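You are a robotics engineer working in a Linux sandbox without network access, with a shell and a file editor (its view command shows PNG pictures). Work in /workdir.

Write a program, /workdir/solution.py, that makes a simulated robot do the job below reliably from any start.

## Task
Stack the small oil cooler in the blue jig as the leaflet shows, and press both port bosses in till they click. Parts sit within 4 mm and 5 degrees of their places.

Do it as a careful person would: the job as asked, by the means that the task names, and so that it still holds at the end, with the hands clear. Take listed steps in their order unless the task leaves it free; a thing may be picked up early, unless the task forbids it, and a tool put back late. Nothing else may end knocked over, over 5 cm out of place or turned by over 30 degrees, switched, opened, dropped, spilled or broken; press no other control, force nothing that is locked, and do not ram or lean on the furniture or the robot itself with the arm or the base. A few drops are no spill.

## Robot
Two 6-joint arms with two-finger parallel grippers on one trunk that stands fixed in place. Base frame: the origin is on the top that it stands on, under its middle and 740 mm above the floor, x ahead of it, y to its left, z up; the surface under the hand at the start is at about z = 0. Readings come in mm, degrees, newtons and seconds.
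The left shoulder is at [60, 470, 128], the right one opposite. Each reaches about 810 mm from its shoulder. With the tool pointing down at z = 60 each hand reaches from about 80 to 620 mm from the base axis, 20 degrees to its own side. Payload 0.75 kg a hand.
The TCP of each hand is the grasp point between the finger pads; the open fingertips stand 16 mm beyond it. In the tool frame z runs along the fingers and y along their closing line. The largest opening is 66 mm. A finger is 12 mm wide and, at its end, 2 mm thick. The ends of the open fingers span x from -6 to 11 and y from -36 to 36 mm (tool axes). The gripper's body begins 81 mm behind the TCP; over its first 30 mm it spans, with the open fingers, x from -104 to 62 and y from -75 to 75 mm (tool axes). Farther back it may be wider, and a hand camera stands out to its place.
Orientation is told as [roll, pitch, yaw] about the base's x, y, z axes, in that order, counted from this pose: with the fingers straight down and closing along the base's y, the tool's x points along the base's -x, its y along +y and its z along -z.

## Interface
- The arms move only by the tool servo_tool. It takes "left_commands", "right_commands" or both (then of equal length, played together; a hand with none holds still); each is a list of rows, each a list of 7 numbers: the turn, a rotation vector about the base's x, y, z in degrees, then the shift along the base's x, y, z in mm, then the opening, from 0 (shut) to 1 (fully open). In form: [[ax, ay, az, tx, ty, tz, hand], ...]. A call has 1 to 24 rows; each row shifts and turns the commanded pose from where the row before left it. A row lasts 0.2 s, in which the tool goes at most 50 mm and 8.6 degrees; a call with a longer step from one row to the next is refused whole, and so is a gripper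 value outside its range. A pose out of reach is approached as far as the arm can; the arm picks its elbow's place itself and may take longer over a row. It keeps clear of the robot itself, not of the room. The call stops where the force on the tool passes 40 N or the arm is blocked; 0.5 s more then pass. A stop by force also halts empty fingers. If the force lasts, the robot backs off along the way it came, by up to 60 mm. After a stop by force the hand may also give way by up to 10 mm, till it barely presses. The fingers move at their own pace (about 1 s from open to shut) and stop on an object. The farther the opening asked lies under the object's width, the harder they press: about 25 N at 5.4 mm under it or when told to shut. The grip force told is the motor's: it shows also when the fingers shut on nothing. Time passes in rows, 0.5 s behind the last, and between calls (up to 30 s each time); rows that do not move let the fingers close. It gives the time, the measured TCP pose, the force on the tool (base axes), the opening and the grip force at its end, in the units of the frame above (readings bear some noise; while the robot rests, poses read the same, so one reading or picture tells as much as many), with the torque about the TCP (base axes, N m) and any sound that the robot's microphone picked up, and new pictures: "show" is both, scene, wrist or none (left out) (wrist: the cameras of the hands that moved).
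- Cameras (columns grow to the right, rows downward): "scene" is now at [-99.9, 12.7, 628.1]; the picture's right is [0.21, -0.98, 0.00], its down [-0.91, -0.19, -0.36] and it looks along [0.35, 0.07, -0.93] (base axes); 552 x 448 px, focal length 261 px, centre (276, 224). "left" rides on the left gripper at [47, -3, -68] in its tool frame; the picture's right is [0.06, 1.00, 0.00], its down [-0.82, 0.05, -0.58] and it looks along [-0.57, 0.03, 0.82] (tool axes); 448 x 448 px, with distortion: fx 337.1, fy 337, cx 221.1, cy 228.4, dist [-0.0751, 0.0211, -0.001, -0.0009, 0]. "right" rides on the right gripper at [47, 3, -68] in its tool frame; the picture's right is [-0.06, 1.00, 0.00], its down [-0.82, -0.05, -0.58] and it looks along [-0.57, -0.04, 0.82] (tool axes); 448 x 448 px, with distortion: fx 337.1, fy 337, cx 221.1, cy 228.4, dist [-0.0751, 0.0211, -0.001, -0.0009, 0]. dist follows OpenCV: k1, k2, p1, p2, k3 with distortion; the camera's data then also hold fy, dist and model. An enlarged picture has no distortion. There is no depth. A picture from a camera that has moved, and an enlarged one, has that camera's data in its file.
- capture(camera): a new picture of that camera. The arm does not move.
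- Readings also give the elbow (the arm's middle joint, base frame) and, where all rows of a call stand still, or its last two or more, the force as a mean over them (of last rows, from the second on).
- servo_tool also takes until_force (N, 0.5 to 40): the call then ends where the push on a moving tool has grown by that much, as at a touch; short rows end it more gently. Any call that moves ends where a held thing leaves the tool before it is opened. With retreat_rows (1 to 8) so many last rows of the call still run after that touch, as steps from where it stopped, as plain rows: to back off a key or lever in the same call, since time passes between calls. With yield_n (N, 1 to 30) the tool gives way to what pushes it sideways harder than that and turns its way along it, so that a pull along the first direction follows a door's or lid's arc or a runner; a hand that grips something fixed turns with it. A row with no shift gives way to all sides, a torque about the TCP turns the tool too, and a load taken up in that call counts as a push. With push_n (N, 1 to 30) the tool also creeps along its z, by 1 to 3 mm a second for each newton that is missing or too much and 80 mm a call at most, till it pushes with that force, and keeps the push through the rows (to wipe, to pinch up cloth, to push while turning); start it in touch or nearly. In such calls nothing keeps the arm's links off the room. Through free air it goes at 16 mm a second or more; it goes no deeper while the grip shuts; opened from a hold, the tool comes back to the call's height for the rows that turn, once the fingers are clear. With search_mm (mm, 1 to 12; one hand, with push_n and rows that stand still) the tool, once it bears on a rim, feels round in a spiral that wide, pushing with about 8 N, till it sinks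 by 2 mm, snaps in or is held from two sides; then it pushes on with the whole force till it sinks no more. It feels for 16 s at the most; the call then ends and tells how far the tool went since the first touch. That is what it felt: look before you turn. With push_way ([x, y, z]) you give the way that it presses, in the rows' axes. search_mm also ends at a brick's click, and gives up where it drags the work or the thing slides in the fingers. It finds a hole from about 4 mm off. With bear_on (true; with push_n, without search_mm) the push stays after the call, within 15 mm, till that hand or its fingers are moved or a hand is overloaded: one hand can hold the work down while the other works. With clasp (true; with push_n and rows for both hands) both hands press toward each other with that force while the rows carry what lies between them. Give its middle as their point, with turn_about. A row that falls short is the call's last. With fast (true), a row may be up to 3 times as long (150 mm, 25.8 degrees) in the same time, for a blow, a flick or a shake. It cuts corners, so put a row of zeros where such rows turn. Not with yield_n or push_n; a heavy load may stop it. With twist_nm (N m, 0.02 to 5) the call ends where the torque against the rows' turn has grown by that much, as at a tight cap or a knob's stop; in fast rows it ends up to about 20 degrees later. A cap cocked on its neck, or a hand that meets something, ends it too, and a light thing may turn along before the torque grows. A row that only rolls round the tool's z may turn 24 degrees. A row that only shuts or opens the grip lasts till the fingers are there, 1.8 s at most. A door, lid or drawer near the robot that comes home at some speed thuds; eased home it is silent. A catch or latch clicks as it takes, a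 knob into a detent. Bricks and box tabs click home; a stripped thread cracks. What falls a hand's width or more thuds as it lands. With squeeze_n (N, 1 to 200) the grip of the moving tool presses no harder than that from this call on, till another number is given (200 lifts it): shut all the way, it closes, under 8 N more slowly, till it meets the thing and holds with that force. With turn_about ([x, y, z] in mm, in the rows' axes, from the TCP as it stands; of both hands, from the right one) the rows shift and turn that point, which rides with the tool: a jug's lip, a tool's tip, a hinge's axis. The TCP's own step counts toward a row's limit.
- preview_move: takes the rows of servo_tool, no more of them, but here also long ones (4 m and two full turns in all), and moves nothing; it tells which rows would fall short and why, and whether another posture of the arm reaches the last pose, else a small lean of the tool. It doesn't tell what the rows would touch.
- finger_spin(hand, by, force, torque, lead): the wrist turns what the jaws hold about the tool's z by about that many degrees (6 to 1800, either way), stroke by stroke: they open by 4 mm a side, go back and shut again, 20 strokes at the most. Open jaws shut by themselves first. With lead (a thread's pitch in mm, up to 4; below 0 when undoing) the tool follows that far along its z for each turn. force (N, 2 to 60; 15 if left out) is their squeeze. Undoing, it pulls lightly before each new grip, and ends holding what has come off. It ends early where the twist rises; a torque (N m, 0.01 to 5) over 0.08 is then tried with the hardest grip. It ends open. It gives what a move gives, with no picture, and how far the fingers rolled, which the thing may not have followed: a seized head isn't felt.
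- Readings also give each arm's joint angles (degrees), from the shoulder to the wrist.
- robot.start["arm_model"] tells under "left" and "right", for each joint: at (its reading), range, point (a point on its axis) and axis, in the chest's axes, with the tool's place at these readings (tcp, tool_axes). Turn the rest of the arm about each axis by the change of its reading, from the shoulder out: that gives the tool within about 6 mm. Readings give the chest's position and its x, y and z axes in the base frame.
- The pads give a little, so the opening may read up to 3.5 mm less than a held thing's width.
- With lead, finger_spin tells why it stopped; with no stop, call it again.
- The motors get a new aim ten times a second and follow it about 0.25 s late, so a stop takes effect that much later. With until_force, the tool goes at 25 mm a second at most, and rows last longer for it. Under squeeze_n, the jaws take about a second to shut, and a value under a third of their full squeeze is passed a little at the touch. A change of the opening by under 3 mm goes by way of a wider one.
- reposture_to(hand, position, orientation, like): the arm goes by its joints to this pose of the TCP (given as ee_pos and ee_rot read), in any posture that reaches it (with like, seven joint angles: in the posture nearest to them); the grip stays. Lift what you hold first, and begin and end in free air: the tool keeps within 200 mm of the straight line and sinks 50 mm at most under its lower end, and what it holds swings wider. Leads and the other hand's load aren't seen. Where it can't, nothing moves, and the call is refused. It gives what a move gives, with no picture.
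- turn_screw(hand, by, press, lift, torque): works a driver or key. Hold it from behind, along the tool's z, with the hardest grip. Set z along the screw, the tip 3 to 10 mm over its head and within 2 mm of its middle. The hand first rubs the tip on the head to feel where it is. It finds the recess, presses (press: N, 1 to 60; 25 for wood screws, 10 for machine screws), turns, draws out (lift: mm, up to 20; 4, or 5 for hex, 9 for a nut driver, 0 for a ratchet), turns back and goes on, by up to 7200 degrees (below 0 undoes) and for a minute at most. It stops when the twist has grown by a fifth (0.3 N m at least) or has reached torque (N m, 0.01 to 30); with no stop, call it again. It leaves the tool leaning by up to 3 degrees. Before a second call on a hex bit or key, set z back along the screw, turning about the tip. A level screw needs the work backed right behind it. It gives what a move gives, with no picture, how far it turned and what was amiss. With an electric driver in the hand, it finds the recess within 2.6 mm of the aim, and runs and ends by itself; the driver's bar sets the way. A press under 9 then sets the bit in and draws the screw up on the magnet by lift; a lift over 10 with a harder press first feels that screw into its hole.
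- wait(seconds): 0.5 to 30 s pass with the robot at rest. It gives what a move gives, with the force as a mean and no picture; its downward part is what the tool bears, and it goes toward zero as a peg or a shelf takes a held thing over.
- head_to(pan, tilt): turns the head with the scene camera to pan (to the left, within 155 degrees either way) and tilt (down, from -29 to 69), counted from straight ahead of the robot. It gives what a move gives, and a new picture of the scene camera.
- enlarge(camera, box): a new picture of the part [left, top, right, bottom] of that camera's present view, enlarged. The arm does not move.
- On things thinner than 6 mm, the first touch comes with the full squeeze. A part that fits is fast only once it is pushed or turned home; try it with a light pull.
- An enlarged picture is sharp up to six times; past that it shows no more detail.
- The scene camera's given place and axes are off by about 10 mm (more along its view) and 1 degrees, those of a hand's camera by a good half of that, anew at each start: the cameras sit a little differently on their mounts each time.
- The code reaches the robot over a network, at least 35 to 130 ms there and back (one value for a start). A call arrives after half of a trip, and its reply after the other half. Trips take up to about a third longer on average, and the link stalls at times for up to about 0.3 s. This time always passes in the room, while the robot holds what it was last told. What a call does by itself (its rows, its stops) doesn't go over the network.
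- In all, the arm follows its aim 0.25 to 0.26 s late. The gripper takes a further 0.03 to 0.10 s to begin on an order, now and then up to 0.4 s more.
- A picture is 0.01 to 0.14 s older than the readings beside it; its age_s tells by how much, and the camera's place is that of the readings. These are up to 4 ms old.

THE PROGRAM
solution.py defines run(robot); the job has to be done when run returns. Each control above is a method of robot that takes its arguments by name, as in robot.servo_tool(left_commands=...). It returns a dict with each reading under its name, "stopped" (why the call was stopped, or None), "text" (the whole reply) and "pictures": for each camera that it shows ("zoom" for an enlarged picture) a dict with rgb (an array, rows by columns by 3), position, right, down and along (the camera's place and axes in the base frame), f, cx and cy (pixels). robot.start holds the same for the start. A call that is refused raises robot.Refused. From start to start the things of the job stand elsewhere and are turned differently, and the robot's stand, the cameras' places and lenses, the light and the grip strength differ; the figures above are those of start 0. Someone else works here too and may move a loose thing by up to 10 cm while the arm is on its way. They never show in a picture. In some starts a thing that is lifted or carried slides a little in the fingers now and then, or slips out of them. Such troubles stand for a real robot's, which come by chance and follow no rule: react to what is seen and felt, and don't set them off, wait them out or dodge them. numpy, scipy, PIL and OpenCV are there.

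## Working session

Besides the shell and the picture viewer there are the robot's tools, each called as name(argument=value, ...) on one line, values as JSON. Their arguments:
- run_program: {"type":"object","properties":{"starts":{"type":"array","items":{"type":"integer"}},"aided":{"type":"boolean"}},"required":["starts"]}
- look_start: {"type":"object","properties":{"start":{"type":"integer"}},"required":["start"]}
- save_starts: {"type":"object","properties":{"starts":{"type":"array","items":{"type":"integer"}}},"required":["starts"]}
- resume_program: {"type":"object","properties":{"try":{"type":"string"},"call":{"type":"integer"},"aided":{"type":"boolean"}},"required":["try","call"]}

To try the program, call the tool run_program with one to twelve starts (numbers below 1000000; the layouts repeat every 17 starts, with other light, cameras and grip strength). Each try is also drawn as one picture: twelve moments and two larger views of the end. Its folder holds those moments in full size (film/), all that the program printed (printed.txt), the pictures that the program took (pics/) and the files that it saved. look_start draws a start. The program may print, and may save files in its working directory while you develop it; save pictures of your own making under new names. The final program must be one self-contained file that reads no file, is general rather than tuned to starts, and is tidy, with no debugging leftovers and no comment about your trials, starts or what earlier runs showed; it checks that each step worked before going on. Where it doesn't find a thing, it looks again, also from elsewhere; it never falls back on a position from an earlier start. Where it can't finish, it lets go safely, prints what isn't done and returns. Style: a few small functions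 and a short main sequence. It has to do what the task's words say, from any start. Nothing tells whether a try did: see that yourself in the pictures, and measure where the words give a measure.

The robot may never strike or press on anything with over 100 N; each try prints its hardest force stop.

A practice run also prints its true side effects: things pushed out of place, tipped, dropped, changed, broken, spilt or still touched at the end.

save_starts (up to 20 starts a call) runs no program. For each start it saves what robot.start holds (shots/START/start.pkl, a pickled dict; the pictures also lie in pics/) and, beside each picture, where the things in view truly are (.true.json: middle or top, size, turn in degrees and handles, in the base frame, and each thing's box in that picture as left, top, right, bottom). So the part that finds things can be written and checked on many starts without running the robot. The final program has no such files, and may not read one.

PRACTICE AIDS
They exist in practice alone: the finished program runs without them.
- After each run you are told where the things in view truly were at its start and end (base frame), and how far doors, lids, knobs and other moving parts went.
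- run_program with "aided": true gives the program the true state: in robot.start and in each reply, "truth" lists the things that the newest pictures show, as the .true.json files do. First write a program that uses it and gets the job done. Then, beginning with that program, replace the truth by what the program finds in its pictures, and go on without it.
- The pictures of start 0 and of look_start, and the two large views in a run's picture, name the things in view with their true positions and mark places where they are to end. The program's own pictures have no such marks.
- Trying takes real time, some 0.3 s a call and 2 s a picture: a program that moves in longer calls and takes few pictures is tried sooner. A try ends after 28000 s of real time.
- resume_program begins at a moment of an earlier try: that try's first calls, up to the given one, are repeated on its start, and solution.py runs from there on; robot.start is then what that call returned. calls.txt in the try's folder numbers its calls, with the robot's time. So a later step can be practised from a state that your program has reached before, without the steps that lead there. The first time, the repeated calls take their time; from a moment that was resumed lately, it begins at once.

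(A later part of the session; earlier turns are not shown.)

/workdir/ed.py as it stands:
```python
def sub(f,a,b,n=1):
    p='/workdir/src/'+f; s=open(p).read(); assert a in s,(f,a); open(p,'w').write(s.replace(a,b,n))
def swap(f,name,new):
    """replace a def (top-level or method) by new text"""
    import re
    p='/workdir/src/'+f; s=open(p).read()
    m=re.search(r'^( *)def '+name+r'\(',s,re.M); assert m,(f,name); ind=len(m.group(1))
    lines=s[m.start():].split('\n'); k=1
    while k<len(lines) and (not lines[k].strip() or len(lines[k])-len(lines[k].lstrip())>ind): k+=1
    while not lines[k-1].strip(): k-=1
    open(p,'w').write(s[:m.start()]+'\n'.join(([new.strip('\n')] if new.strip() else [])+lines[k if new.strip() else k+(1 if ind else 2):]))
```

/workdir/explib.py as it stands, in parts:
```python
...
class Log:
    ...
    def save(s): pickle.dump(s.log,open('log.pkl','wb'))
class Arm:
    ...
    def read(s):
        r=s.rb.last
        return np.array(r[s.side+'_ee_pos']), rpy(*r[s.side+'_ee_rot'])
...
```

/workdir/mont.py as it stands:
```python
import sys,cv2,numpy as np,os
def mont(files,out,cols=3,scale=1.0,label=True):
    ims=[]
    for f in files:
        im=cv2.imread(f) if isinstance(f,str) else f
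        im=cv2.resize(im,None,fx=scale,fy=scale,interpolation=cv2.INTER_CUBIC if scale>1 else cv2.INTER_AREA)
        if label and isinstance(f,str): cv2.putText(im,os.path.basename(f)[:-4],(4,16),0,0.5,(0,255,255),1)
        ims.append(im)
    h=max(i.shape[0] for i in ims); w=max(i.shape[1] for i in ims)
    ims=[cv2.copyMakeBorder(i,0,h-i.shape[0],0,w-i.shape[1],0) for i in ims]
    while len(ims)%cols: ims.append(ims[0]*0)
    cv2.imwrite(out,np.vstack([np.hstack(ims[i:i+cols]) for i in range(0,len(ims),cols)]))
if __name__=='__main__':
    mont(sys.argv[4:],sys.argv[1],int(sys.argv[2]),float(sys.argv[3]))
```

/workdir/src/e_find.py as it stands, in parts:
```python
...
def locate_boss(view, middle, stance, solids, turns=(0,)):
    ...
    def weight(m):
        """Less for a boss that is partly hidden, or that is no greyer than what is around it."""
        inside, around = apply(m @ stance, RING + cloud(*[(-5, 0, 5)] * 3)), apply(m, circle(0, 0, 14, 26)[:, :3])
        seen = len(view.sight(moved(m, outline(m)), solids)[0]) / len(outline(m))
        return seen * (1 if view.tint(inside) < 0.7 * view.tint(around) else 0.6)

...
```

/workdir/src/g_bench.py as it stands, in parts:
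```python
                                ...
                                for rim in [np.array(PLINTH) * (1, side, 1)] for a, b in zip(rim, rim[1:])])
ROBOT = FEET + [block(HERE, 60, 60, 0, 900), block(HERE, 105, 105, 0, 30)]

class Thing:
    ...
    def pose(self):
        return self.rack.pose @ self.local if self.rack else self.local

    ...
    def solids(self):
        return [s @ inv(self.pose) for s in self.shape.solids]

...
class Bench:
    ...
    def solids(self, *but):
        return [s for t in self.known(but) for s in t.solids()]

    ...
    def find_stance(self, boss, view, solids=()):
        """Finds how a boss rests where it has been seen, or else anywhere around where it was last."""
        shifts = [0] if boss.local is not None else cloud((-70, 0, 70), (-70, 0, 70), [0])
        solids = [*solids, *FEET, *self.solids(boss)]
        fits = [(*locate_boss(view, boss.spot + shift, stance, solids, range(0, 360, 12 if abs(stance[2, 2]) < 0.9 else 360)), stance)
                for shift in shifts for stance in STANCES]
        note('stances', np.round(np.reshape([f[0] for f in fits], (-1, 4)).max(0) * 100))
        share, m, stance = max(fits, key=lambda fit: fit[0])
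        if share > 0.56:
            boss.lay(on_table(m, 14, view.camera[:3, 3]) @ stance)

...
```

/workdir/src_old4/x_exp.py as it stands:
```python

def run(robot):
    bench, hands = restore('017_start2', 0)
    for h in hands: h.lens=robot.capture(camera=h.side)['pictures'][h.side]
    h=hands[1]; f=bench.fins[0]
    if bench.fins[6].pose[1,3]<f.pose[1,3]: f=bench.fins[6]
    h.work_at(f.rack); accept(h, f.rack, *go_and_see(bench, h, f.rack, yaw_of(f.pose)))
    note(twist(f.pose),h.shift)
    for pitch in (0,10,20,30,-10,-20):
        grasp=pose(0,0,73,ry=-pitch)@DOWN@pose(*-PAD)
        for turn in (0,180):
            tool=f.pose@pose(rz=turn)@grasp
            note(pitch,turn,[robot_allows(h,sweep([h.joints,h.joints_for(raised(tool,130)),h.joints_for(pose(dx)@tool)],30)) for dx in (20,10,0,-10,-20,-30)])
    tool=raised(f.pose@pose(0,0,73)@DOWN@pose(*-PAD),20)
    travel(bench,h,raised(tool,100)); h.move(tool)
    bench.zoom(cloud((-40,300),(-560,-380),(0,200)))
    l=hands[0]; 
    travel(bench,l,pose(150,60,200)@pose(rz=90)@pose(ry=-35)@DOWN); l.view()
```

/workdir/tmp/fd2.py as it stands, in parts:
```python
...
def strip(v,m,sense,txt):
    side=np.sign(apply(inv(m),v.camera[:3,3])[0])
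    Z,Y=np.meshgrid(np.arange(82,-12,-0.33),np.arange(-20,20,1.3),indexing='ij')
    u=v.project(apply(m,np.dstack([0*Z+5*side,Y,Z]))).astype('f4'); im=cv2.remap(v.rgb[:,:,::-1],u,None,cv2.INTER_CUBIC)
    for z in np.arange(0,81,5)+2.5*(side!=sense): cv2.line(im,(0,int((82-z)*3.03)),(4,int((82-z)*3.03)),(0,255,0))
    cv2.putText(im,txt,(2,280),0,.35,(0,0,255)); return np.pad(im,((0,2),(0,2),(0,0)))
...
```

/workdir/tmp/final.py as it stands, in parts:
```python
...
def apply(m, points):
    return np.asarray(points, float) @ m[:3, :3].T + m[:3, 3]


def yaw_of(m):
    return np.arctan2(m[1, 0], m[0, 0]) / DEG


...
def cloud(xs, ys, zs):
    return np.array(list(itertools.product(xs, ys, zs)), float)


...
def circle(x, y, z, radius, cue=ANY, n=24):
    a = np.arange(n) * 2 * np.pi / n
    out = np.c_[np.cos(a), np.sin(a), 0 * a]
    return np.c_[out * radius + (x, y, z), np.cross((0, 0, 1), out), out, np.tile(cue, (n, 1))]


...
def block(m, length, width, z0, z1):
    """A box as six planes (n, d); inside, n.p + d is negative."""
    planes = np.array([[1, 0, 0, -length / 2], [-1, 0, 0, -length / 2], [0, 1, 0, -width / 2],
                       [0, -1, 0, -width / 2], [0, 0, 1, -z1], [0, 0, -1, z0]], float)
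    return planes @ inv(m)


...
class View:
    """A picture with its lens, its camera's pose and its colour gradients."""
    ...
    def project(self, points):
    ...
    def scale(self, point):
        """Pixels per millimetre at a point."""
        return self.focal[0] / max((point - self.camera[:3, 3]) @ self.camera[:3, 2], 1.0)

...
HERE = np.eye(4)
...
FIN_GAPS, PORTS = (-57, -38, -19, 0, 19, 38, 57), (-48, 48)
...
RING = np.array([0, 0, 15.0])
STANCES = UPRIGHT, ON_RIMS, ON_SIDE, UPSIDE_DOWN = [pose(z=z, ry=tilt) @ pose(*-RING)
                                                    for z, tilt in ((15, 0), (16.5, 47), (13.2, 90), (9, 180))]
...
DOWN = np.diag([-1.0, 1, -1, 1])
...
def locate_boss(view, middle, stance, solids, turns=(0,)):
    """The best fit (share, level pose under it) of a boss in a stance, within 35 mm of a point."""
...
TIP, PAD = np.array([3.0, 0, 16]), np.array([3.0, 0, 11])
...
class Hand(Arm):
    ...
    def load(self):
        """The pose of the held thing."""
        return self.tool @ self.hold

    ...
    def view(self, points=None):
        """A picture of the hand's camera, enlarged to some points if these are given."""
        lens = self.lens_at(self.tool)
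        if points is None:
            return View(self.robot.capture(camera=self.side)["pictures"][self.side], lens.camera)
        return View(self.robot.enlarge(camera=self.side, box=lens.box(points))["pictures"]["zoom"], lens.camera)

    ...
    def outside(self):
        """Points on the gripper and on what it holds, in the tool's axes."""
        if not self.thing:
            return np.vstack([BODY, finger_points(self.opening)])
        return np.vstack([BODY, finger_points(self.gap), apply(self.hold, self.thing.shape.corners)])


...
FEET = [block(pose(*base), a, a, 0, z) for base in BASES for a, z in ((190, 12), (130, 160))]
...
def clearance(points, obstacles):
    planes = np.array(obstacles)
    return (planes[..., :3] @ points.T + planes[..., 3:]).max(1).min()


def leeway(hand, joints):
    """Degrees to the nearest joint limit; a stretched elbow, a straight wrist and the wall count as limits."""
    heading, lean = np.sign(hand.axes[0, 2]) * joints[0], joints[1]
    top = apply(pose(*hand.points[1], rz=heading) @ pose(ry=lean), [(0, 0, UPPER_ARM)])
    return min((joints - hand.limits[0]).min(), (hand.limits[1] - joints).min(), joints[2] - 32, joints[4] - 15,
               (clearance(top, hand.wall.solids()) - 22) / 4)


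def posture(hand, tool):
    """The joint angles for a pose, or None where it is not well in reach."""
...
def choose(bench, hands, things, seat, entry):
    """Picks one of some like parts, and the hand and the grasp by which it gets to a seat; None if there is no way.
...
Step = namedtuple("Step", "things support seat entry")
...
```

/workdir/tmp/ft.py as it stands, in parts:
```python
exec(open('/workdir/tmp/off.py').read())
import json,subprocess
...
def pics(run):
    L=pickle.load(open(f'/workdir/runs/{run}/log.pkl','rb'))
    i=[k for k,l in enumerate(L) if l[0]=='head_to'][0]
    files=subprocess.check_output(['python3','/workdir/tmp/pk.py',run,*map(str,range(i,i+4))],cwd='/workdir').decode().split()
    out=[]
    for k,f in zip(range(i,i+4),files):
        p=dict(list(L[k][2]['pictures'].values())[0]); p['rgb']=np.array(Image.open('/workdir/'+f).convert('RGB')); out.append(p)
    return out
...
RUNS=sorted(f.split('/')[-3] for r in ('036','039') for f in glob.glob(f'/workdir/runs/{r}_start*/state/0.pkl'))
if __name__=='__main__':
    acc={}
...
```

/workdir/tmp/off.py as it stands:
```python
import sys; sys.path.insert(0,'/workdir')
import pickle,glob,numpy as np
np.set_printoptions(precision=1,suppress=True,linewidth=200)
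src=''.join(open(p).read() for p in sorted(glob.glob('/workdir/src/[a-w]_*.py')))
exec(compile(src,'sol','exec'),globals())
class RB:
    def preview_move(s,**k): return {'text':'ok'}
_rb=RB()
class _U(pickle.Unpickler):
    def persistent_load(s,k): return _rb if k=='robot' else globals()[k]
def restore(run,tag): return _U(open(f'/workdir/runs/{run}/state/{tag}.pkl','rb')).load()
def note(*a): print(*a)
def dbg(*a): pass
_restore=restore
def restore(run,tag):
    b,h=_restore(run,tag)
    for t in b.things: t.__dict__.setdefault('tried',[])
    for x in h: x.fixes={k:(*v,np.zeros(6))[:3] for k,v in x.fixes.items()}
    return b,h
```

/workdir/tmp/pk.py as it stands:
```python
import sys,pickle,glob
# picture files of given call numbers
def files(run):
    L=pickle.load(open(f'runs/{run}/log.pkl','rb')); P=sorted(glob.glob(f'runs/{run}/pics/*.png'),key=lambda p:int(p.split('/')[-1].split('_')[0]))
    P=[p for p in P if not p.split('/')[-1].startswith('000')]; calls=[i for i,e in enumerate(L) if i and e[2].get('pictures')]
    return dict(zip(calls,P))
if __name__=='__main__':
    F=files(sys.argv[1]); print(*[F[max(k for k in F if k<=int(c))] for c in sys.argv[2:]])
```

```bash
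cd /workdir && python3 mont.py tmp/a.png 3 0.95 $(python3 tmp/pk.py 040_start59 46 71 692 757 784 788 795 1005 1116) && grep -v scan runs/040_start59/log.txt | awk '$1>=940' | grep -v "lowered\|hover" | cut -c1-200 | tail -40; python3 - <<'E'
import pickle,numpy as np
L=pickle.load(open('/workdir/runs/040_start59/log.pkl','rb'))
for i in range(56,70):
    r=L[i][2]; print(i,L[i][0],r.get('left_ee_pos'),r.get('left_ee_rot'),r.get('left_finger_gap'),r.get('left_wrist_force'),r.get('heard'))
E
```

```text
940   fit298 see_held 0.45 [ 0.2 -0.  -0.1  0.  -0.1 -0. ] [0.5 0.3 0.8 0.5 0.9 0.5]
940   fit299 fit_group 0.72 [ 0.5  0.3  0.2  0.   0.  -0. ] [0.6 0.4 0.8 0.4 0.4 0.3]
948   fit300 see_held 0.41 [-0.   0.  -0.1 -0.  -0.   0. ] [0.8 0.3 1.1 0.5 2.2 0.5]
948   fit301 see_held 0.41 [ 0.1  0.  -0.1 -0.  -0.3 -0. ] [1.  0.7 1.4 0.9 2.8 6.3]
948   fit302 see_held 0.41 [ 0.1 -0.  -0.4 -0.  -0.   0. ] [1.3 0.5 1.8 0.9 2.3 2.8]
948   fit303 fit_group 0.8 [-0.6 -0.1  0.   0.  -0.1 -0. ] [0.5 0.4 1.1 1.2 1.1 0.5]
948 first t 1365.5 gap 24.8 F [-1.9, 7.1, -3.0] err [21.7  0.2  1.4  0.2  0.2 -0. ] fix [ 2.2  3.8 -2.4] [ 0.5  1.7 -2. ] 
952   fit304 see_held 0.44 [-0.  -0.  -0.1  0.   0.  -0. ] [0.5 0.3 0.8 0.5 0.9 0.5]
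952   fit305 fit_group 0.75 [ 0.4 -0.1  0.1  0.   0.  -0. ] [0.5 0.4 0.8 0.4 0.4 0.3]
957 !! trouble the boss 1 does not go in
973 stances [53. 74. 48. 33.]
973 recovered [array([  74.5,  144.6, -129.4])]
996 == boss 1 left 40.0 [ 0.  0. 17.] 0 220 196.0000295715515
1005   fit306 fit_group 0.23 [-4.   1.3  3.6  0.  -0.  -0.2] [1.2 0.9 2.  1.  1.  1.9]
1005 !! trouble the left hand does not see the boss 1 where it was
1014 stances [53. 74. 48. 33.]
1014 recovered [array([  74.6,  144.6, -129.6])]
1054 == boss 1 left 40.0 [ 0.  0. 17.] 0 220 196.0000295715515
1063   fit307 fit_group 0.2 [-3.7  1.6  2.9 -0.   0.  -0.1] [1.3 0.9 2.2 1.  1.  1.9]
1063 !! trouble the left hand does not see the boss 1 where it was
1072 stances [52. 74. 48. 33.]
1072 recovered [array([  75.1,  144. , -132.4])]
1107 == boss 1 left 30.0 [ 0.  0. 17.] -5 200 196.0000295715515
1116   fit308 fit_group 0.32 [-7.6  5.  -5.3  0.   0.2  0.2] [0.4 0.7 1.9 1.  1.  1.9]
1116 !! trouble the left hand does not see the boss 1 where it was
1124 cpu 172
56 servo_tool [61.6, 119.3, 31.6] [-0.4, 19.3, -17.5] 25.3 [-0.1, 1.7, -1.5] None
57 servo_tool [61.9, 118.2, 31.7] [-0.7, 19.2, -17.7] 25.3 [1.2, -0.7, 3.8] None
58 servo_tool [61.8, 118.0, 31.6] [-0.8, 19.2, -17.8] 25.3 [0.6, 1.2, 5.9] None
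59 servo_tool [61.8, 117.9, 31.7] [-0.8, 19.2, -17.8] 44.3 [-0.2, 0.5, 0.2] None
60 servo_tool [68.3, 116.4, 52.0] [-0.9, 19.3, -17.7] 44.3 [0.9, -1.6, -2.2] None
61 servo_tool [67.0, 116.5, 95.8] [-0.9, 19.4, -17.7] 44.3 [0.1, 0.6, -2.2] None
62 preview_move None None None None None
63 preview_move None None None None None
64 preview_move None None None None None
65 preview_move None None None None None
66 preview_move None None None None None
67 preview_move None None None None None
68 preview_move None None None None None
69 preview_move None None None None None
```

View /workdir/tmp/a.png

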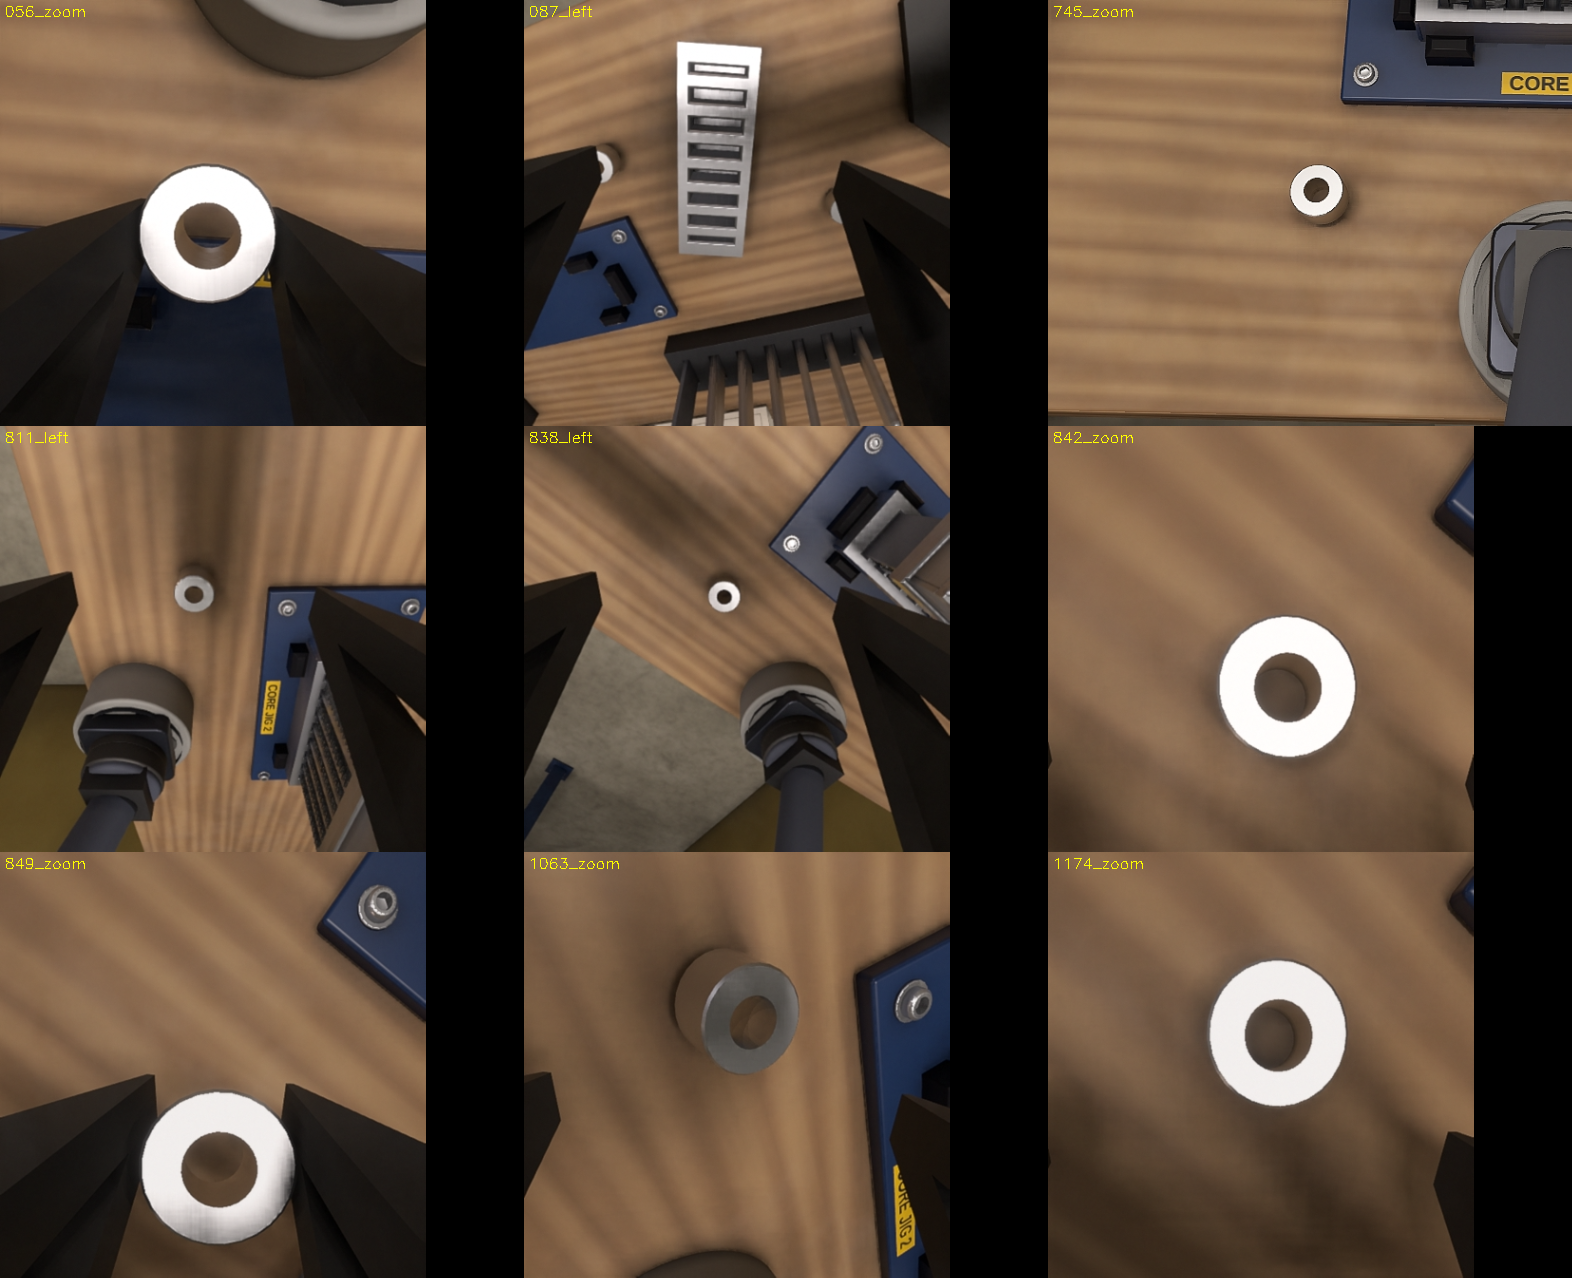

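```bash
cd /workdir && ls tmp/*.py | tr '\n' ' '; grep -c stances runs/*/log.txt | grep -v ":0" | tr '\n' ' '; ls tmp/st*.py 2>/dev/null; cat src/x_exp.py
```

```text
tmp/an1.py tmp/an2.py tmp/an3.py tmp/an4.py tmp/an5.py tmp/an6.py tmp/an7.py tmp/an8.py tmp/bl.py tmp/bs.py tmp/bundle.py tmp/cal.py tmp/ck.py tmp/e.py tmp/fd.py tmp/fd2.py tmp/final.py tmp/fing.py tmp/fs.py tmp/ft.py tmp/ft2.py tmp/jg.py tmp/k.py tmp/lay.py tmp/lf.py tmp/ln.py tmp/ly.py tmp/ly2.py tmp/mc.py tmp/mc2.py tmp/mc3.py tmp/off.py tmp/pk.py tmp/pl.py tmp/pl2.py tmp/sag.py tmp/sag2.py tmp/sag3.py tmp/sag4.py tmp/sc.py tmp/sc2.py tmp/sv.py tmp/t.py tmp/t10.py tmp/t11.py tmp/t12.py tmp/t3.py tmp/t7.py tmp/t8.py tmp/t9.py tmp/v.py tmp/vs.py tmp/w.py runs/030_start1/log.txt:3 runs/030_start13/log.txt:2 runs/030_start16/log.txt:1 runs/030_start7/log.txt:10 runs/031_start0/log.txt:3 runs/031_start3/log.txt:2 runs/031_start6/log.txt:1 runs/032_start0/log.txt:1 runs/032_start13/log.txt:2 runs/032_start2/log.txt:4 runs/032_start3/log.txt:5 runs/032_start4/log.txt:1 runs/032_start7/log.txt:1 runs/033_start17/log.txt:4 runs/033_start20/log.txt:4 runs/033_start23/log.txt:8 runs/035_start17/log.txt:1 runs/035_start6/log.txt:3 runs/035_start9/log.txt:1 runs/036_start34/log.txt:8 runs/036_start38/log.txt:8 runs/036_start41/log.txt:2 runs/036_start42/log.txt:4 runs/037_start12/log.txt:4 runs/037_start15/log.txt:4 runs/037_start4/log.txt:10 runs/038_start12/log.txt:20 runs/038_start15/log.txt:10 runs/039_start50/log.txt:2 runs/039_start52/log.txt:2 runs/039_start53/log.txt:2 runs/039_start56/log.txt:3 runs/039_start57/log.txt:8 runs/040_start59/log.txt:6 runs/040_start64/log.txt:2 runs/040_start67/log.txt:2 
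def assemble(bench, hands):
    persist(bench, hands, get_bearings)
    persist(bench, hands, fit_in, Step([bench.header], bench.jig, pose(z=JIG_FLOOR), 14))
    persist(bench, hands, fit_in, Step([bench.cover], bench.header, pose(z=HEADER_FLOOR), 6))
    bench.cover.shape = SEATED_COVER
    for i, x in enumerate(PORTS):
        step = Step(bench.bosses, bench.cover, pose(x, 0, 32 - SPIGOT), SPIGOT)
        checkpoint(bench, hands, i)
        if i == 1 and not any(is_tipped(t.pose) for t in step.things):
            boss = [t for t in step.things if t.rack is not bench.jig][0]
            def flip(bench, hands):
                global TIPPED_PITCHES, PITCHES
                keep = TIPPED_PITCHES, PITCHES
                TIPPED_PITCHES = PITCHES = -135, -130, -125, -115, 135, 140, 145, -45, -40, -35, 45, 50, 55
                try:
                    down = lambda: choose(bench, hands, [boss], pose(*boss.pose[:2, 3]) @ UPSIDE_DOWN, 0)
                    if abs(boss.pose[2, 2]) > 0.5:
                        note('== FLIP1', move_aside(bench, hands, boss, down, [pose(rz=turn) @ ON_SIDE for turn in range(0, 360, 45)]))
                    note('== FLIP2', move_aside(bench, hands, boss, lambda: True, [UPSIDE_DOWN]))
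                finally: TIPPED_PITCHES, PITCHES = keep
            try: persist(bench, hands, flip)
            except Trouble as e: note('!! trouble', e)
            persist(bench, hands, recover)
        persist(bench, hands, fit_in, step)
    note('ALL DONE')
```

```bash
cd /workdir && cat > tmp/st.py <<'E'
exec(open('/workdir/tmp/off.py').read())
import re,os
from PIL import Image
sys.path.insert(0,'/workdir/tmp'); from pk import files
os.chdir('/workdir')
def dataset():
    D=[]
    for f in sorted(glob.glob('runs/0[34]*/log.txt')):
        run=f.split('/')[1]; T=[l for l in open(f) if ' stances ' in l]
        if not T: continue
        L=pickle.load(open(f'runs/{run}/log.pkl','rb')); F=files(run)
        st=sorted(glob.glob(f'runs/{run}/state/*.pkl'))
        if not st: continue
        try: b,h=restore(run,os.path.basename(st[0])[:-4])
        except Exception as e: print(run,e); continue
        for l in T:
            n=int(l.split()[0])
            if L[n][0]!='enlarge' or L[n][1]['camera']!='scene': continue
            p=dict(L[n][2]['pictures']['zoom']); p['rgb']=np.array(Image.open(F[n]).convert('RGB'))
            v=View(p); v.camera=b.levelling@v.camera
            e,d=v.camera[:3,3],v.camera[:3,:3]@np.r_[(v.size/2-v.centre)/v.focal,1]; spot=e+d*(0-e[2])/d[2]
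            if any(r==run and np.linalg.norm(s-spot)<4 and l.split('stances')[1][:6]==t[:6] for r,_,_,s,t in D): continue
            D.append((run,n,(p,v.camera),spot,l.split('stances')[1].strip()))
            D[-1]=(*D[-1][:4],l.split('stances')[1])
    return D
if __name__=='__main__':
    D=dataset(); pickle.dump(D,open('tmp/stances.pkl','wb')); print(len(D))
    ims=[]
    for i,(run,n,(p,cam),spot,t) in enumerate(D):
        v=View(p,cam); c=v.project(spot+(0,0,12)).astype(int); r=int(45*v.scale(spot))
        im=cv2.resize(cv2.getRectSubPix(p['rgb'],(2*r,2*r),tuple(map(float,c))),(150,150),interpolation=cv2.INTER_CUBIC)
        cv2.putText(im,f'{i} {t.strip().replace(".","")}',(1,11),0,0.38,(255,255,0),1); ims.append(im)
    ims+=[0*ims[0]]*(-len(ims)%10)
    Image.fromarray(np.vstack([np.hstack(ims[i:i+10]) for i in range(0,len(ims),10)])).save('tmp/a.png')
E
python3 tmp/st.py
```

```text
69
```

View /workdir/tmp/a.png

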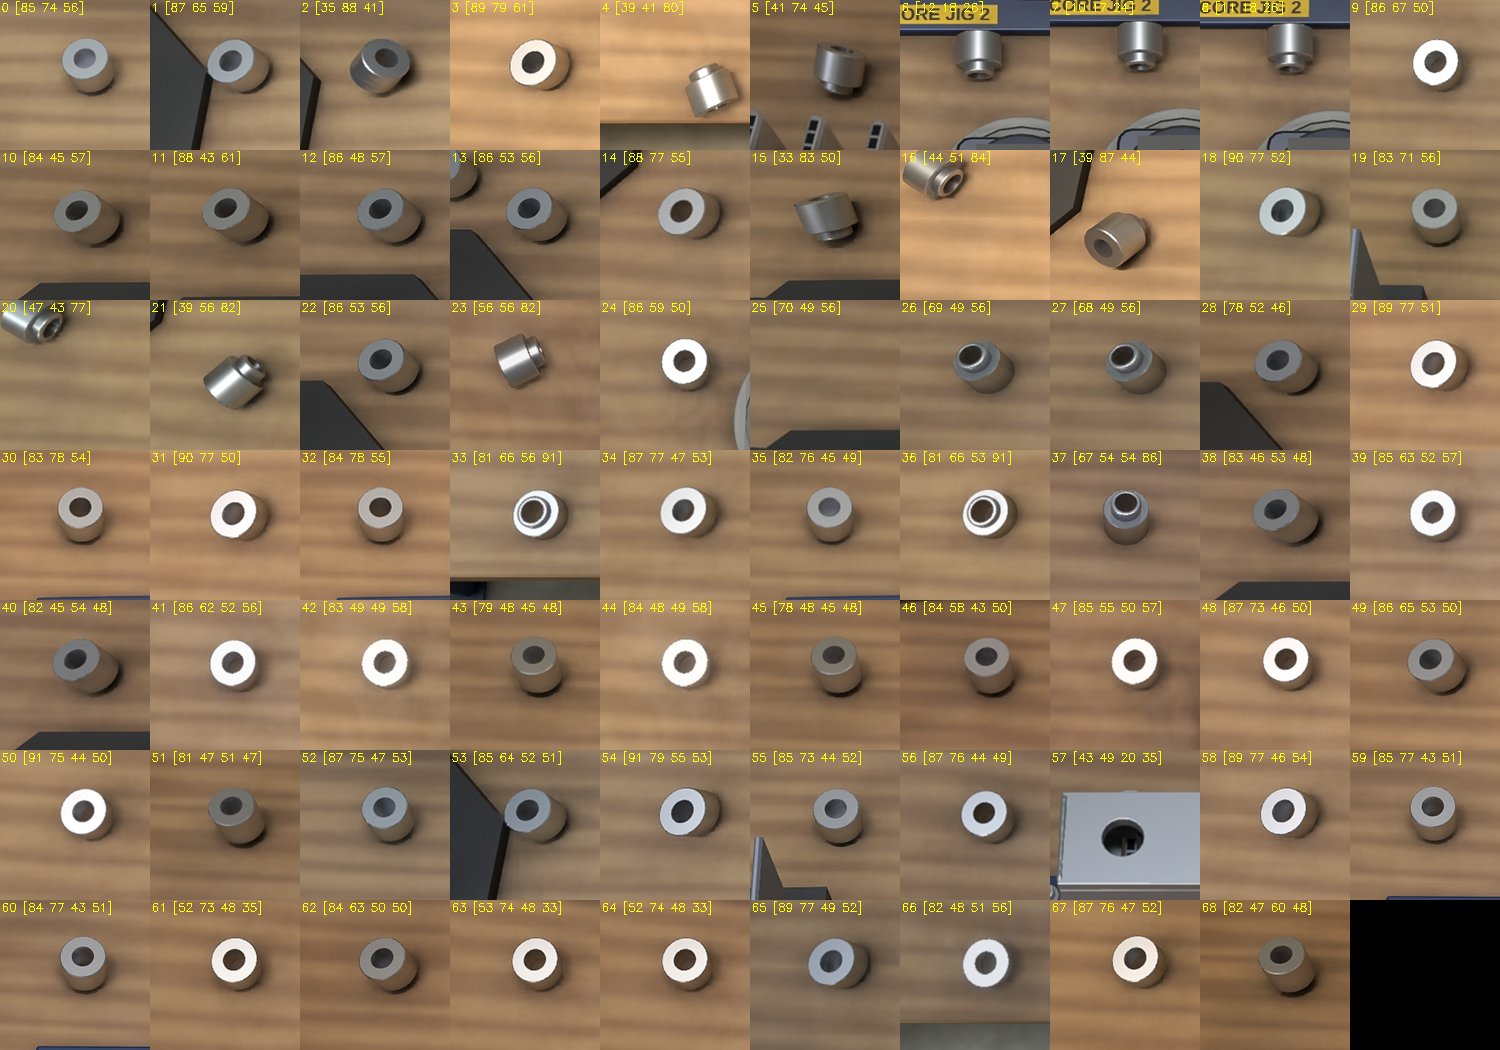

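```bash
cd /workdir && cat > tmp/st2.py <<'E'
exec(open('/workdir/tmp/off.py').read())
import multiprocessing as mp
D=pickle.load(open('/workdir/tmp/stances.pkl','rb'))
def tints(view,points):
    light,a,b=cv2.remap(view.lab,view.project(points).astype("f4")[None],None,cv2.INTER_LINEAR)[0].T
    return np.hypot(a,b)/(light+32)
def job(i):
    run,n,(p,cam),spot,t=D[i]; v=View(p,cam); out=[]
    for shift in ((0,0,0),(0,75,0),(0,-75,0)):
        keep=View.tint; View.tint=lambda s,pts: len(pts)!=27
        fits=[(*locate_boss(v,spot+shift,st,FEET,range(0,360,12 if abs(st[2,2])<0.9 else 360)),st) for st in STANCES]
        View.tint=keep
        k=int(np.argmax([f[0] for f in fits])); sh,m,st=fits[k]
        around=np.median(tints(v,apply(m,circle(0,0,14,26)[:,:3])))
        old=np.median(tints(v,apply(m@st,RING+cloud(*[(-5,0,5)]*3))))/around
        ring=apply(m@st,np.vstack([circle(0,0,z,9.7,n=12)[:,:3] for z in (9,15,21)])); T=tints(v,ring)/around
        out.append(f"{k} {sh:.2f} old {old:.2f} med {np.median(T):.2f} q25 {np.quantile(T,.25):.2f}" if sh>0.5 else '')
    return f"{i:2d} {t.strip():18s} "+' | '.join(out)
with mp.Pool(2) as p:
    for l in p.imap(job,range(len(D))): print(l,flush=True)
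E
time python3 tmp/st2.py
```

```text
 0 [85. 74. 56.]      0 0.85 old 0.14 med 0.13 q25 0.13 |  | 
 1 [87. 65. 59.]      0 0.87 old 0.16 med 0.16 q25 0.15 |  | 
 2 [35. 88. 41.]      1 0.88 old 0.06 med 0.08 q25 0.05 |  | 
 3 [89. 79. 61.]      0 0.89 old 0.16 med 0.17 q25 0.15 |  | 
 4 [39. 41. 80.]      2 0.80 old 0.19 med 0.31 q25 0.17 |  | 
 5 [41. 74. 45.]      1 0.74 old 0.18 med 0.22 q25 0.12 |  | 
 6 [12. 18. 26.]      2 0.71 old 0.05 med 0.08 q25 0.04 | 1 0.50 old 0.98 med 1.00 q25 0.87 | 0 0.51 old 0.12 med 0.91 q25 0.85
 7 [10. 17. 24.]      2 0.74 old 0.06 med 0.10 q25 0.06 | 1 0.52 old 1.03 med 0.95 q25 0.66 | 
 8 [11. 18. 26.]      2 0.71 old 0.06 med 0.13 q25 0.06 |  | 
 9 [86. 67. 50.]      0 0.86 old 0.08 med 0.01 q25 0.00 |  | 2 0.54 old 1.23 med 0.59 q25 0.26
10 [84. 45. 57.]      0 0.84 old 0.13 med 0.13 q25 0.10 |  | 
11 [88. 43. 61.]      0 0.88 old 0.12 med 0.11 q25 0.09 |  | 
12 [86. 48. 57.]      0 0.86 old 0.14 med 0.15 q25 0.13 |  | 0 0.86 old 0.16 med 0.17 q25 0.15
13 [86. 53. 56.]      0 0.86 old 0.16 med 0.17 q25 0.15 | 0 0.85 old 0.14 med 0.14 q25 0.13 | 
14 [88. 77. 55.]      0 0.88 old 0.15 med 0.04 q25 0.04 |  | 
15 [33. 83. 50.]      1 0.83 old 0.13 med 0.15 q25 0.05 |  | 
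16 [44. 51. 84.]      2 0.82 old 0.27 med 0.38 q25 0.28 |  | 
17 [39. 87. 44.]      1 0.87 old 0.48 med 0.52 q25 0.47 |  | 2 0.62 old 0.64 med 0.63 q25 0.45
18 [90. 77. 52.]      0 0.90 old 0.15 med 0.14 q25 0.13 |  | 
19 [83. 71. 56.]      0 0.83 old 0.12 med 0.13 q25 0.12 |  | 
20 [47. 43. 77.]      2 0.75 old 0.13 med 0.23 q25 0.14 |  | 
21 [39. 56. 82.]      2 0.77 old 0.12 med 0.15 q25 0.10 |  | 
22 [86. 53. 56.]      0 0.86 old 0.17 med 0.16 q25 0.15 |  | 
23 [56. 56. 82.]      2 0.78 old 0.03 med 0.08 q25 0.03 |  | 2 0.52 old 0.77 med 0.54 q25 0.43
24 [86. 59. 50.]      0 0.86 old 0.12 med 0.00 q25 0.00 |  | 2 0.57 old 0.74 med 0.44 q25 0.25
25 [70. 49. 56.]       |  | 
26 [69. 49. 56.]      3 0.84 old 0.15 med 0.21 q25 0.14 |  | 
27 [68. 49. 56.]      3 0.84 old 0.18 med 0.20 q25 0.14 |  | 
28 [78. 52. 46.]      0 0.78 old 0.07 med 0.12 q25 0.06 |  | 
29 [89. 77. 51.]      0 0.89 old 0.13 med 0.05 q25 0.03 |  | 
30 [83. 78. 54.]      0 0.84 old 0.22 med 0.12 q25 0.11 |  | 2 0.53 old 1.00 med 0.99 q25 0.78
31 [90. 77. 50.]      0 0.90 old 0.14 med 0.05 q25 0.02 |  | 
32 [84. 78. 55.]      0 0.84 old 0.25 med 0.12 q25 0.11 |  | 2 0.53 old 0.99 med 0.98 q25 0.79
33 [81. 66. 56. 91.]  3 0.91 old 0.12 med 0.10 q25 0.06 |  | 
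34 [87. 77. 47. 53.]  0 0.86 old 0.03 med 0.01 q25 0.01 |  | 
35 [82. 76. 45. 49.]  0 0.82 old 0.07 med 0.05 q25 0.04 |  | 
36 [81. 66. 53. 91.]  3 0.91 old 0.08 med 0.02 q25 0.01 |  | 
37 [67. 54. 54. 86.]  3 0.86 old 0.36 med 0.38 q25 0.27 |  | 
38 [83. 46. 53. 48.]  0 0.83 old 0.06 med 0.07 q25 0.05 |  | 
39 [85. 63. 52. 57.]  0 0.85 old 0.11 med 0.02 q25 0.02 |  | 
40 [82. 45. 54. 48.]  0 0.82 old 0.07 med 0.08 q25 0.06 |  | 
41 [86. 62. 52. 56.]  0 0.86 old 0.14 med 0.02 q25 0.02 |  | 
42 [83. 49. 49. 58.]  0 0.84 old 0.14 med 0.06 q25 0.05 |  | 2 0.54 old 0.57 med 0.56 q25 0.53
43 [79. 48. 45. 48.]  0 0.79 old 0.30 med 0.34 q25 0.30 |  | 
44 [84. 48. 49. 58.]  0 0.84 old 0.13 med 0.06 q25 0.05 |  | 2 0.55 old 0.64 med 0.63 q25 0.57
45 [78. 48. 45. 48.]  0 0.78 old 0.30 med 0.35 q25 0.29 |  | 
46 [84. 58. 43. 50.]  0 0.84 old 0.13 med 0.14 q25 0.13 |  | 
47 [85. 55. 50. 57.]  0 0.85 old 0.24 med 0.06 q25 0.06 |  | 2 0.53 old 1.00 med 0.85 q25 0.78
48 [87. 73. 46. 50.]  0 0.86 old 0.23 med 0.03 q25 0.02 |  | 2 0.56 old 0.96 med 0.69 q25 0.64
49 [86. 65. 53. 50.]  0 0.86 old 0.06 med 0.07 q25 0.06 |  | 
50 [91. 75. 44. 50.]  0 0.91 old 0.09 med 0.01 q25 0.00 |  | 
51 [81. 47. 51. 47.]  0 0.81 old 0.12 med 0.14 q25 0.12 |  | 
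52 [87. 75. 47. 53.]  0 0.87 old 0.31 med 0.31 q25 0.30 |  | 2 0.66 old 0.54 med 0.55 q25 0.53
53 [85. 64. 52. 51.]  0 0.85 old 0.32 med 0.36 q25 0.35 |  | 
54 [91. 79. 55. 53.]  0 0.91 old 0.23 med 0.25 q25 0.24 |  | 
55 [85. 73. 44. 52.]  0 0.85 old 0.17 med 0.16 q25 0.15 |  | 
56 [87. 76. 44. 49.]  0 0.87 old 0.30 med 0.28 q25 0.26 |  | 
57 [43. 49. 20. 35.]   |  | 
58 [89. 77. 46. 54.]  0 0.89 old 0.09 med 0.09 q25 0.08 |  | 
59 [85. 77. 43. 51.]  0 0.85 old 0.09 med 0.05 q25 0.04 |  | 
60 [84. 77. 43. 51.]  0 0.84 old 0.10 med 0.06 q25 0.04 |  | 
61 [52. 73. 48. 35.]  0 0.87 old 0.66 med 0.07 q25 0.06 |  | 
62 [84. 63. 50. 50.]  0 0.84 old 0.10 med 0.11 q25 0.10 |  | 
63 [53. 74. 48. 33.]  0 0.88 old 0.78 med 0.07 q25 0.07 |  | 
64 [52. 74. 48. 33.]  0 0.87 old 0.77 med 0.07 q25 0.07 |  | 
65 [89. 77. 49. 52.]  0 0.89 old 0.40 med 0.39 q25 0.37 |  | 
66 [82. 48. 51. 56.]  0 0.82 old 0.15 med 0.12 q25 0.11 |  | 
67 [87. 76. 47. 52.]  0 0.87 old 0.17 med 0.16 q25 0.16 |  | 
68 [82. 47. 60. 48.]  0 0.82 old 0.33 med 0.34 q25 0.33 |  | 
real	1m21.384s
user	2m39.053s
sys	0m0.422s
```

```bash
cd /workdir && cat > tmp/e.py <<'E'
from ed import *
sub('e_find.py','''        inside, around = apply(m @ stance, RING + cloud(*[(-5, 0, 5)] * 3)), apply(m, circle(0, 0, 14, 26)[:, :3])
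''','''        inside = apply(m @ stance, np.vstack([circle(0, 0, z, 9.7, n=12)[:, :3] for z in (9, 15, 21)]))
        around = apply(m, circle(0, 0, 14, 26)[:, :3])
''')
sub('g_bench.py','''ROBOT = FEET + [block(HERE, 60, 60, 0, 900), block(HERE, 105, 105, 0, 30)]''','''TRUNK_FOOT = block(HERE, 105, 105, 0, 30)
ROBOT = [*FEET, TRUNK_FOOT, block(HERE, 60, 60, 0, 900)]''')
sub('g_bench.py','solids = [*solids, *FEET, *self.solids(boss)]','solids = [*solids, *FEET, TRUNK_FOOT, *self.solids(boss)]')
E
PYTHONPATH=. python3 tmp/e.py; cat > tmp/la.py <<'E'
exec(open('/workdir/tmp/off.py').read())
for run in ('040_start59','040_start67','039_start50'):
    bench,hands=restore(run,18)
    step=Step(bench.bosses,bench.cover,pose(PORTS[0],0,26),6)
    things=sorted(bench.bosses,key=lambda t:t.pose[1,3])
    w=choose(bench,hands,things,bench.cover.pose@step.seat,6); hand=w.hand; point=w.thing.pose[:3,3]+(0,0,24); yaw=yaw_of(w.thing.pose)
    print(run,w.thing.name,hand.side,w.pitch,point,yaw)
    for turn,pitch,distance in itertools.product((0,35,-35,180),(-10,0,-25,15,-40,30),(2.3,1.9,1.6)):
        sight = hand.eye[:3, 3] + (distance + 26 / 400) * (TIP - hand.eye[:3, 3])
        tool = pose(*point, rz=yaw + turn) @ pose(ry=-pitch) @ DOWN @ pose(*-sight)
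        j=posture(hand,tool); c=clearance(apply(tool, hand.outside()), ROBOT + bench.solids())
        if j is not None and c>10: print('  ',turn,pitch,distance,round(c),round(leeway(hand,j)))
E
python3 tmp/la.py
```

```text
040_start59 boss 1 right 10 [ 55.3 124.8  24. ] 100.00037353645696
   0 0 1.9 15 11
   0 0 1.6 15 8
   180 -25 2.3 13 14
   180 -25 1.9 11 14
040_start67 boss 1 right 30 [ 14.3 179.4  24. ] 119.99888608186905
   0 15 1.6 21 15
   180 -40 2.3 14 30
   180 -40 1.9 13 31
   180 -40 1.6 11 27
039_start50 boss 1 right 30 [ 21.8 175.8  24. ] 119.998532328734
   0 15 1.9 14 15
   0 15 1.6 21 8
```

```bash
cd /workdir && ls && wc -l src/*.py solution.py && cat final.py && cat tmp/la.py
```

```text
__pycache__
build.py
dev.py
dg.py
dg.sh
ed.py
explib.py
final.py
fits.py
kin.py
mont.py
pics
res.sh
runs
shots
solution.py
src
src_old1
src_old2
src_old3
src_old4
src_old5
src_old6
src_old7
src_old8
start0
tmp
    64 src/a_geom.py
   261 src/b_vision.py
   169 src/c_parts.py
   183 src/d_arm.py
    82 src/e_find.py
    98 src/f_hand.py
   158 src/g_bench.py
   188 src/h_plan.py
   281 src/i_act.py
   230 src/j_main.py
    20 src/x_ctl.py
    50 src/x_dbg.py
    26 src/x_exp.py
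    10 src/x_res.py
    16 src/x_side.py
  1762 solution.py
  3598 total
"""Builds the tidy solution.py."""
import glob,re,sys
s=''.join(open(p).read() for p in sorted(glob.glob('/workdir/src/[a-w]_*.py')))
s=s.replace('note(hand.find_fingers())','hand.find_fingers()')
s=re.sub(r'^ +(dbg|note|checkpoint)\(.*\n','',s,flags=re.M)
for a,b in (('for i, step in enumerate(steps(bench)):','for step in steps(bench):'),
            ('except (Trouble, bench.robot.Refused) as trouble:','except (Trouble, bench.robot.Refused):'),
            ('{trouble}.")\n    bench.overview()\n','{trouble}.")\n')):
    assert a in s,a; s=s.replace(a,b)
open(sys.argv[1] if sys.argv[1:] else '/workdir/solution.py','w').write(s)
exec(open('/workdir/tmp/off.py').read())
for run in ('040_start59','040_start67','039_start50'):
    bench,hands=restore(run,18)
    step=Step(bench.bosses,bench.cover,pose(PORTS[0],0,26),6)
    things=sorted(bench.bosses,key=lambda t:t.pose[1,3])
    w=choose(bench,hands,things,bench.cover.pose@step.seat,6); hand=w.hand; point=w.thing.pose[:3,3]+(0,0,24); yaw=yaw_of(w.thing.pose)
    print(run,w.thing.name,hand.side,w.pitch,point,yaw)
    for turn,pitch,distance in itertools.product((0,35,-35,180),(-10,0,-25,15,-40,30),(2.3,1.9,1.6)):
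        sight = hand.eye[:3, 3] + (distance + 26 / 400) * (TIP - hand.eye[:3, 3])
        tool = pose(*point, rz=yaw + turn) @ pose(ry=-pitch) @ DOWN @ pose(*-sight)
        j=posture(hand,tool); c=clearance(apply(tool, hand.outside()), ROBOT + bench.solids())
        if j is not None and c>10: print('  ',turn,pitch,distance,round(c),round(leeway(hand,j)))
```

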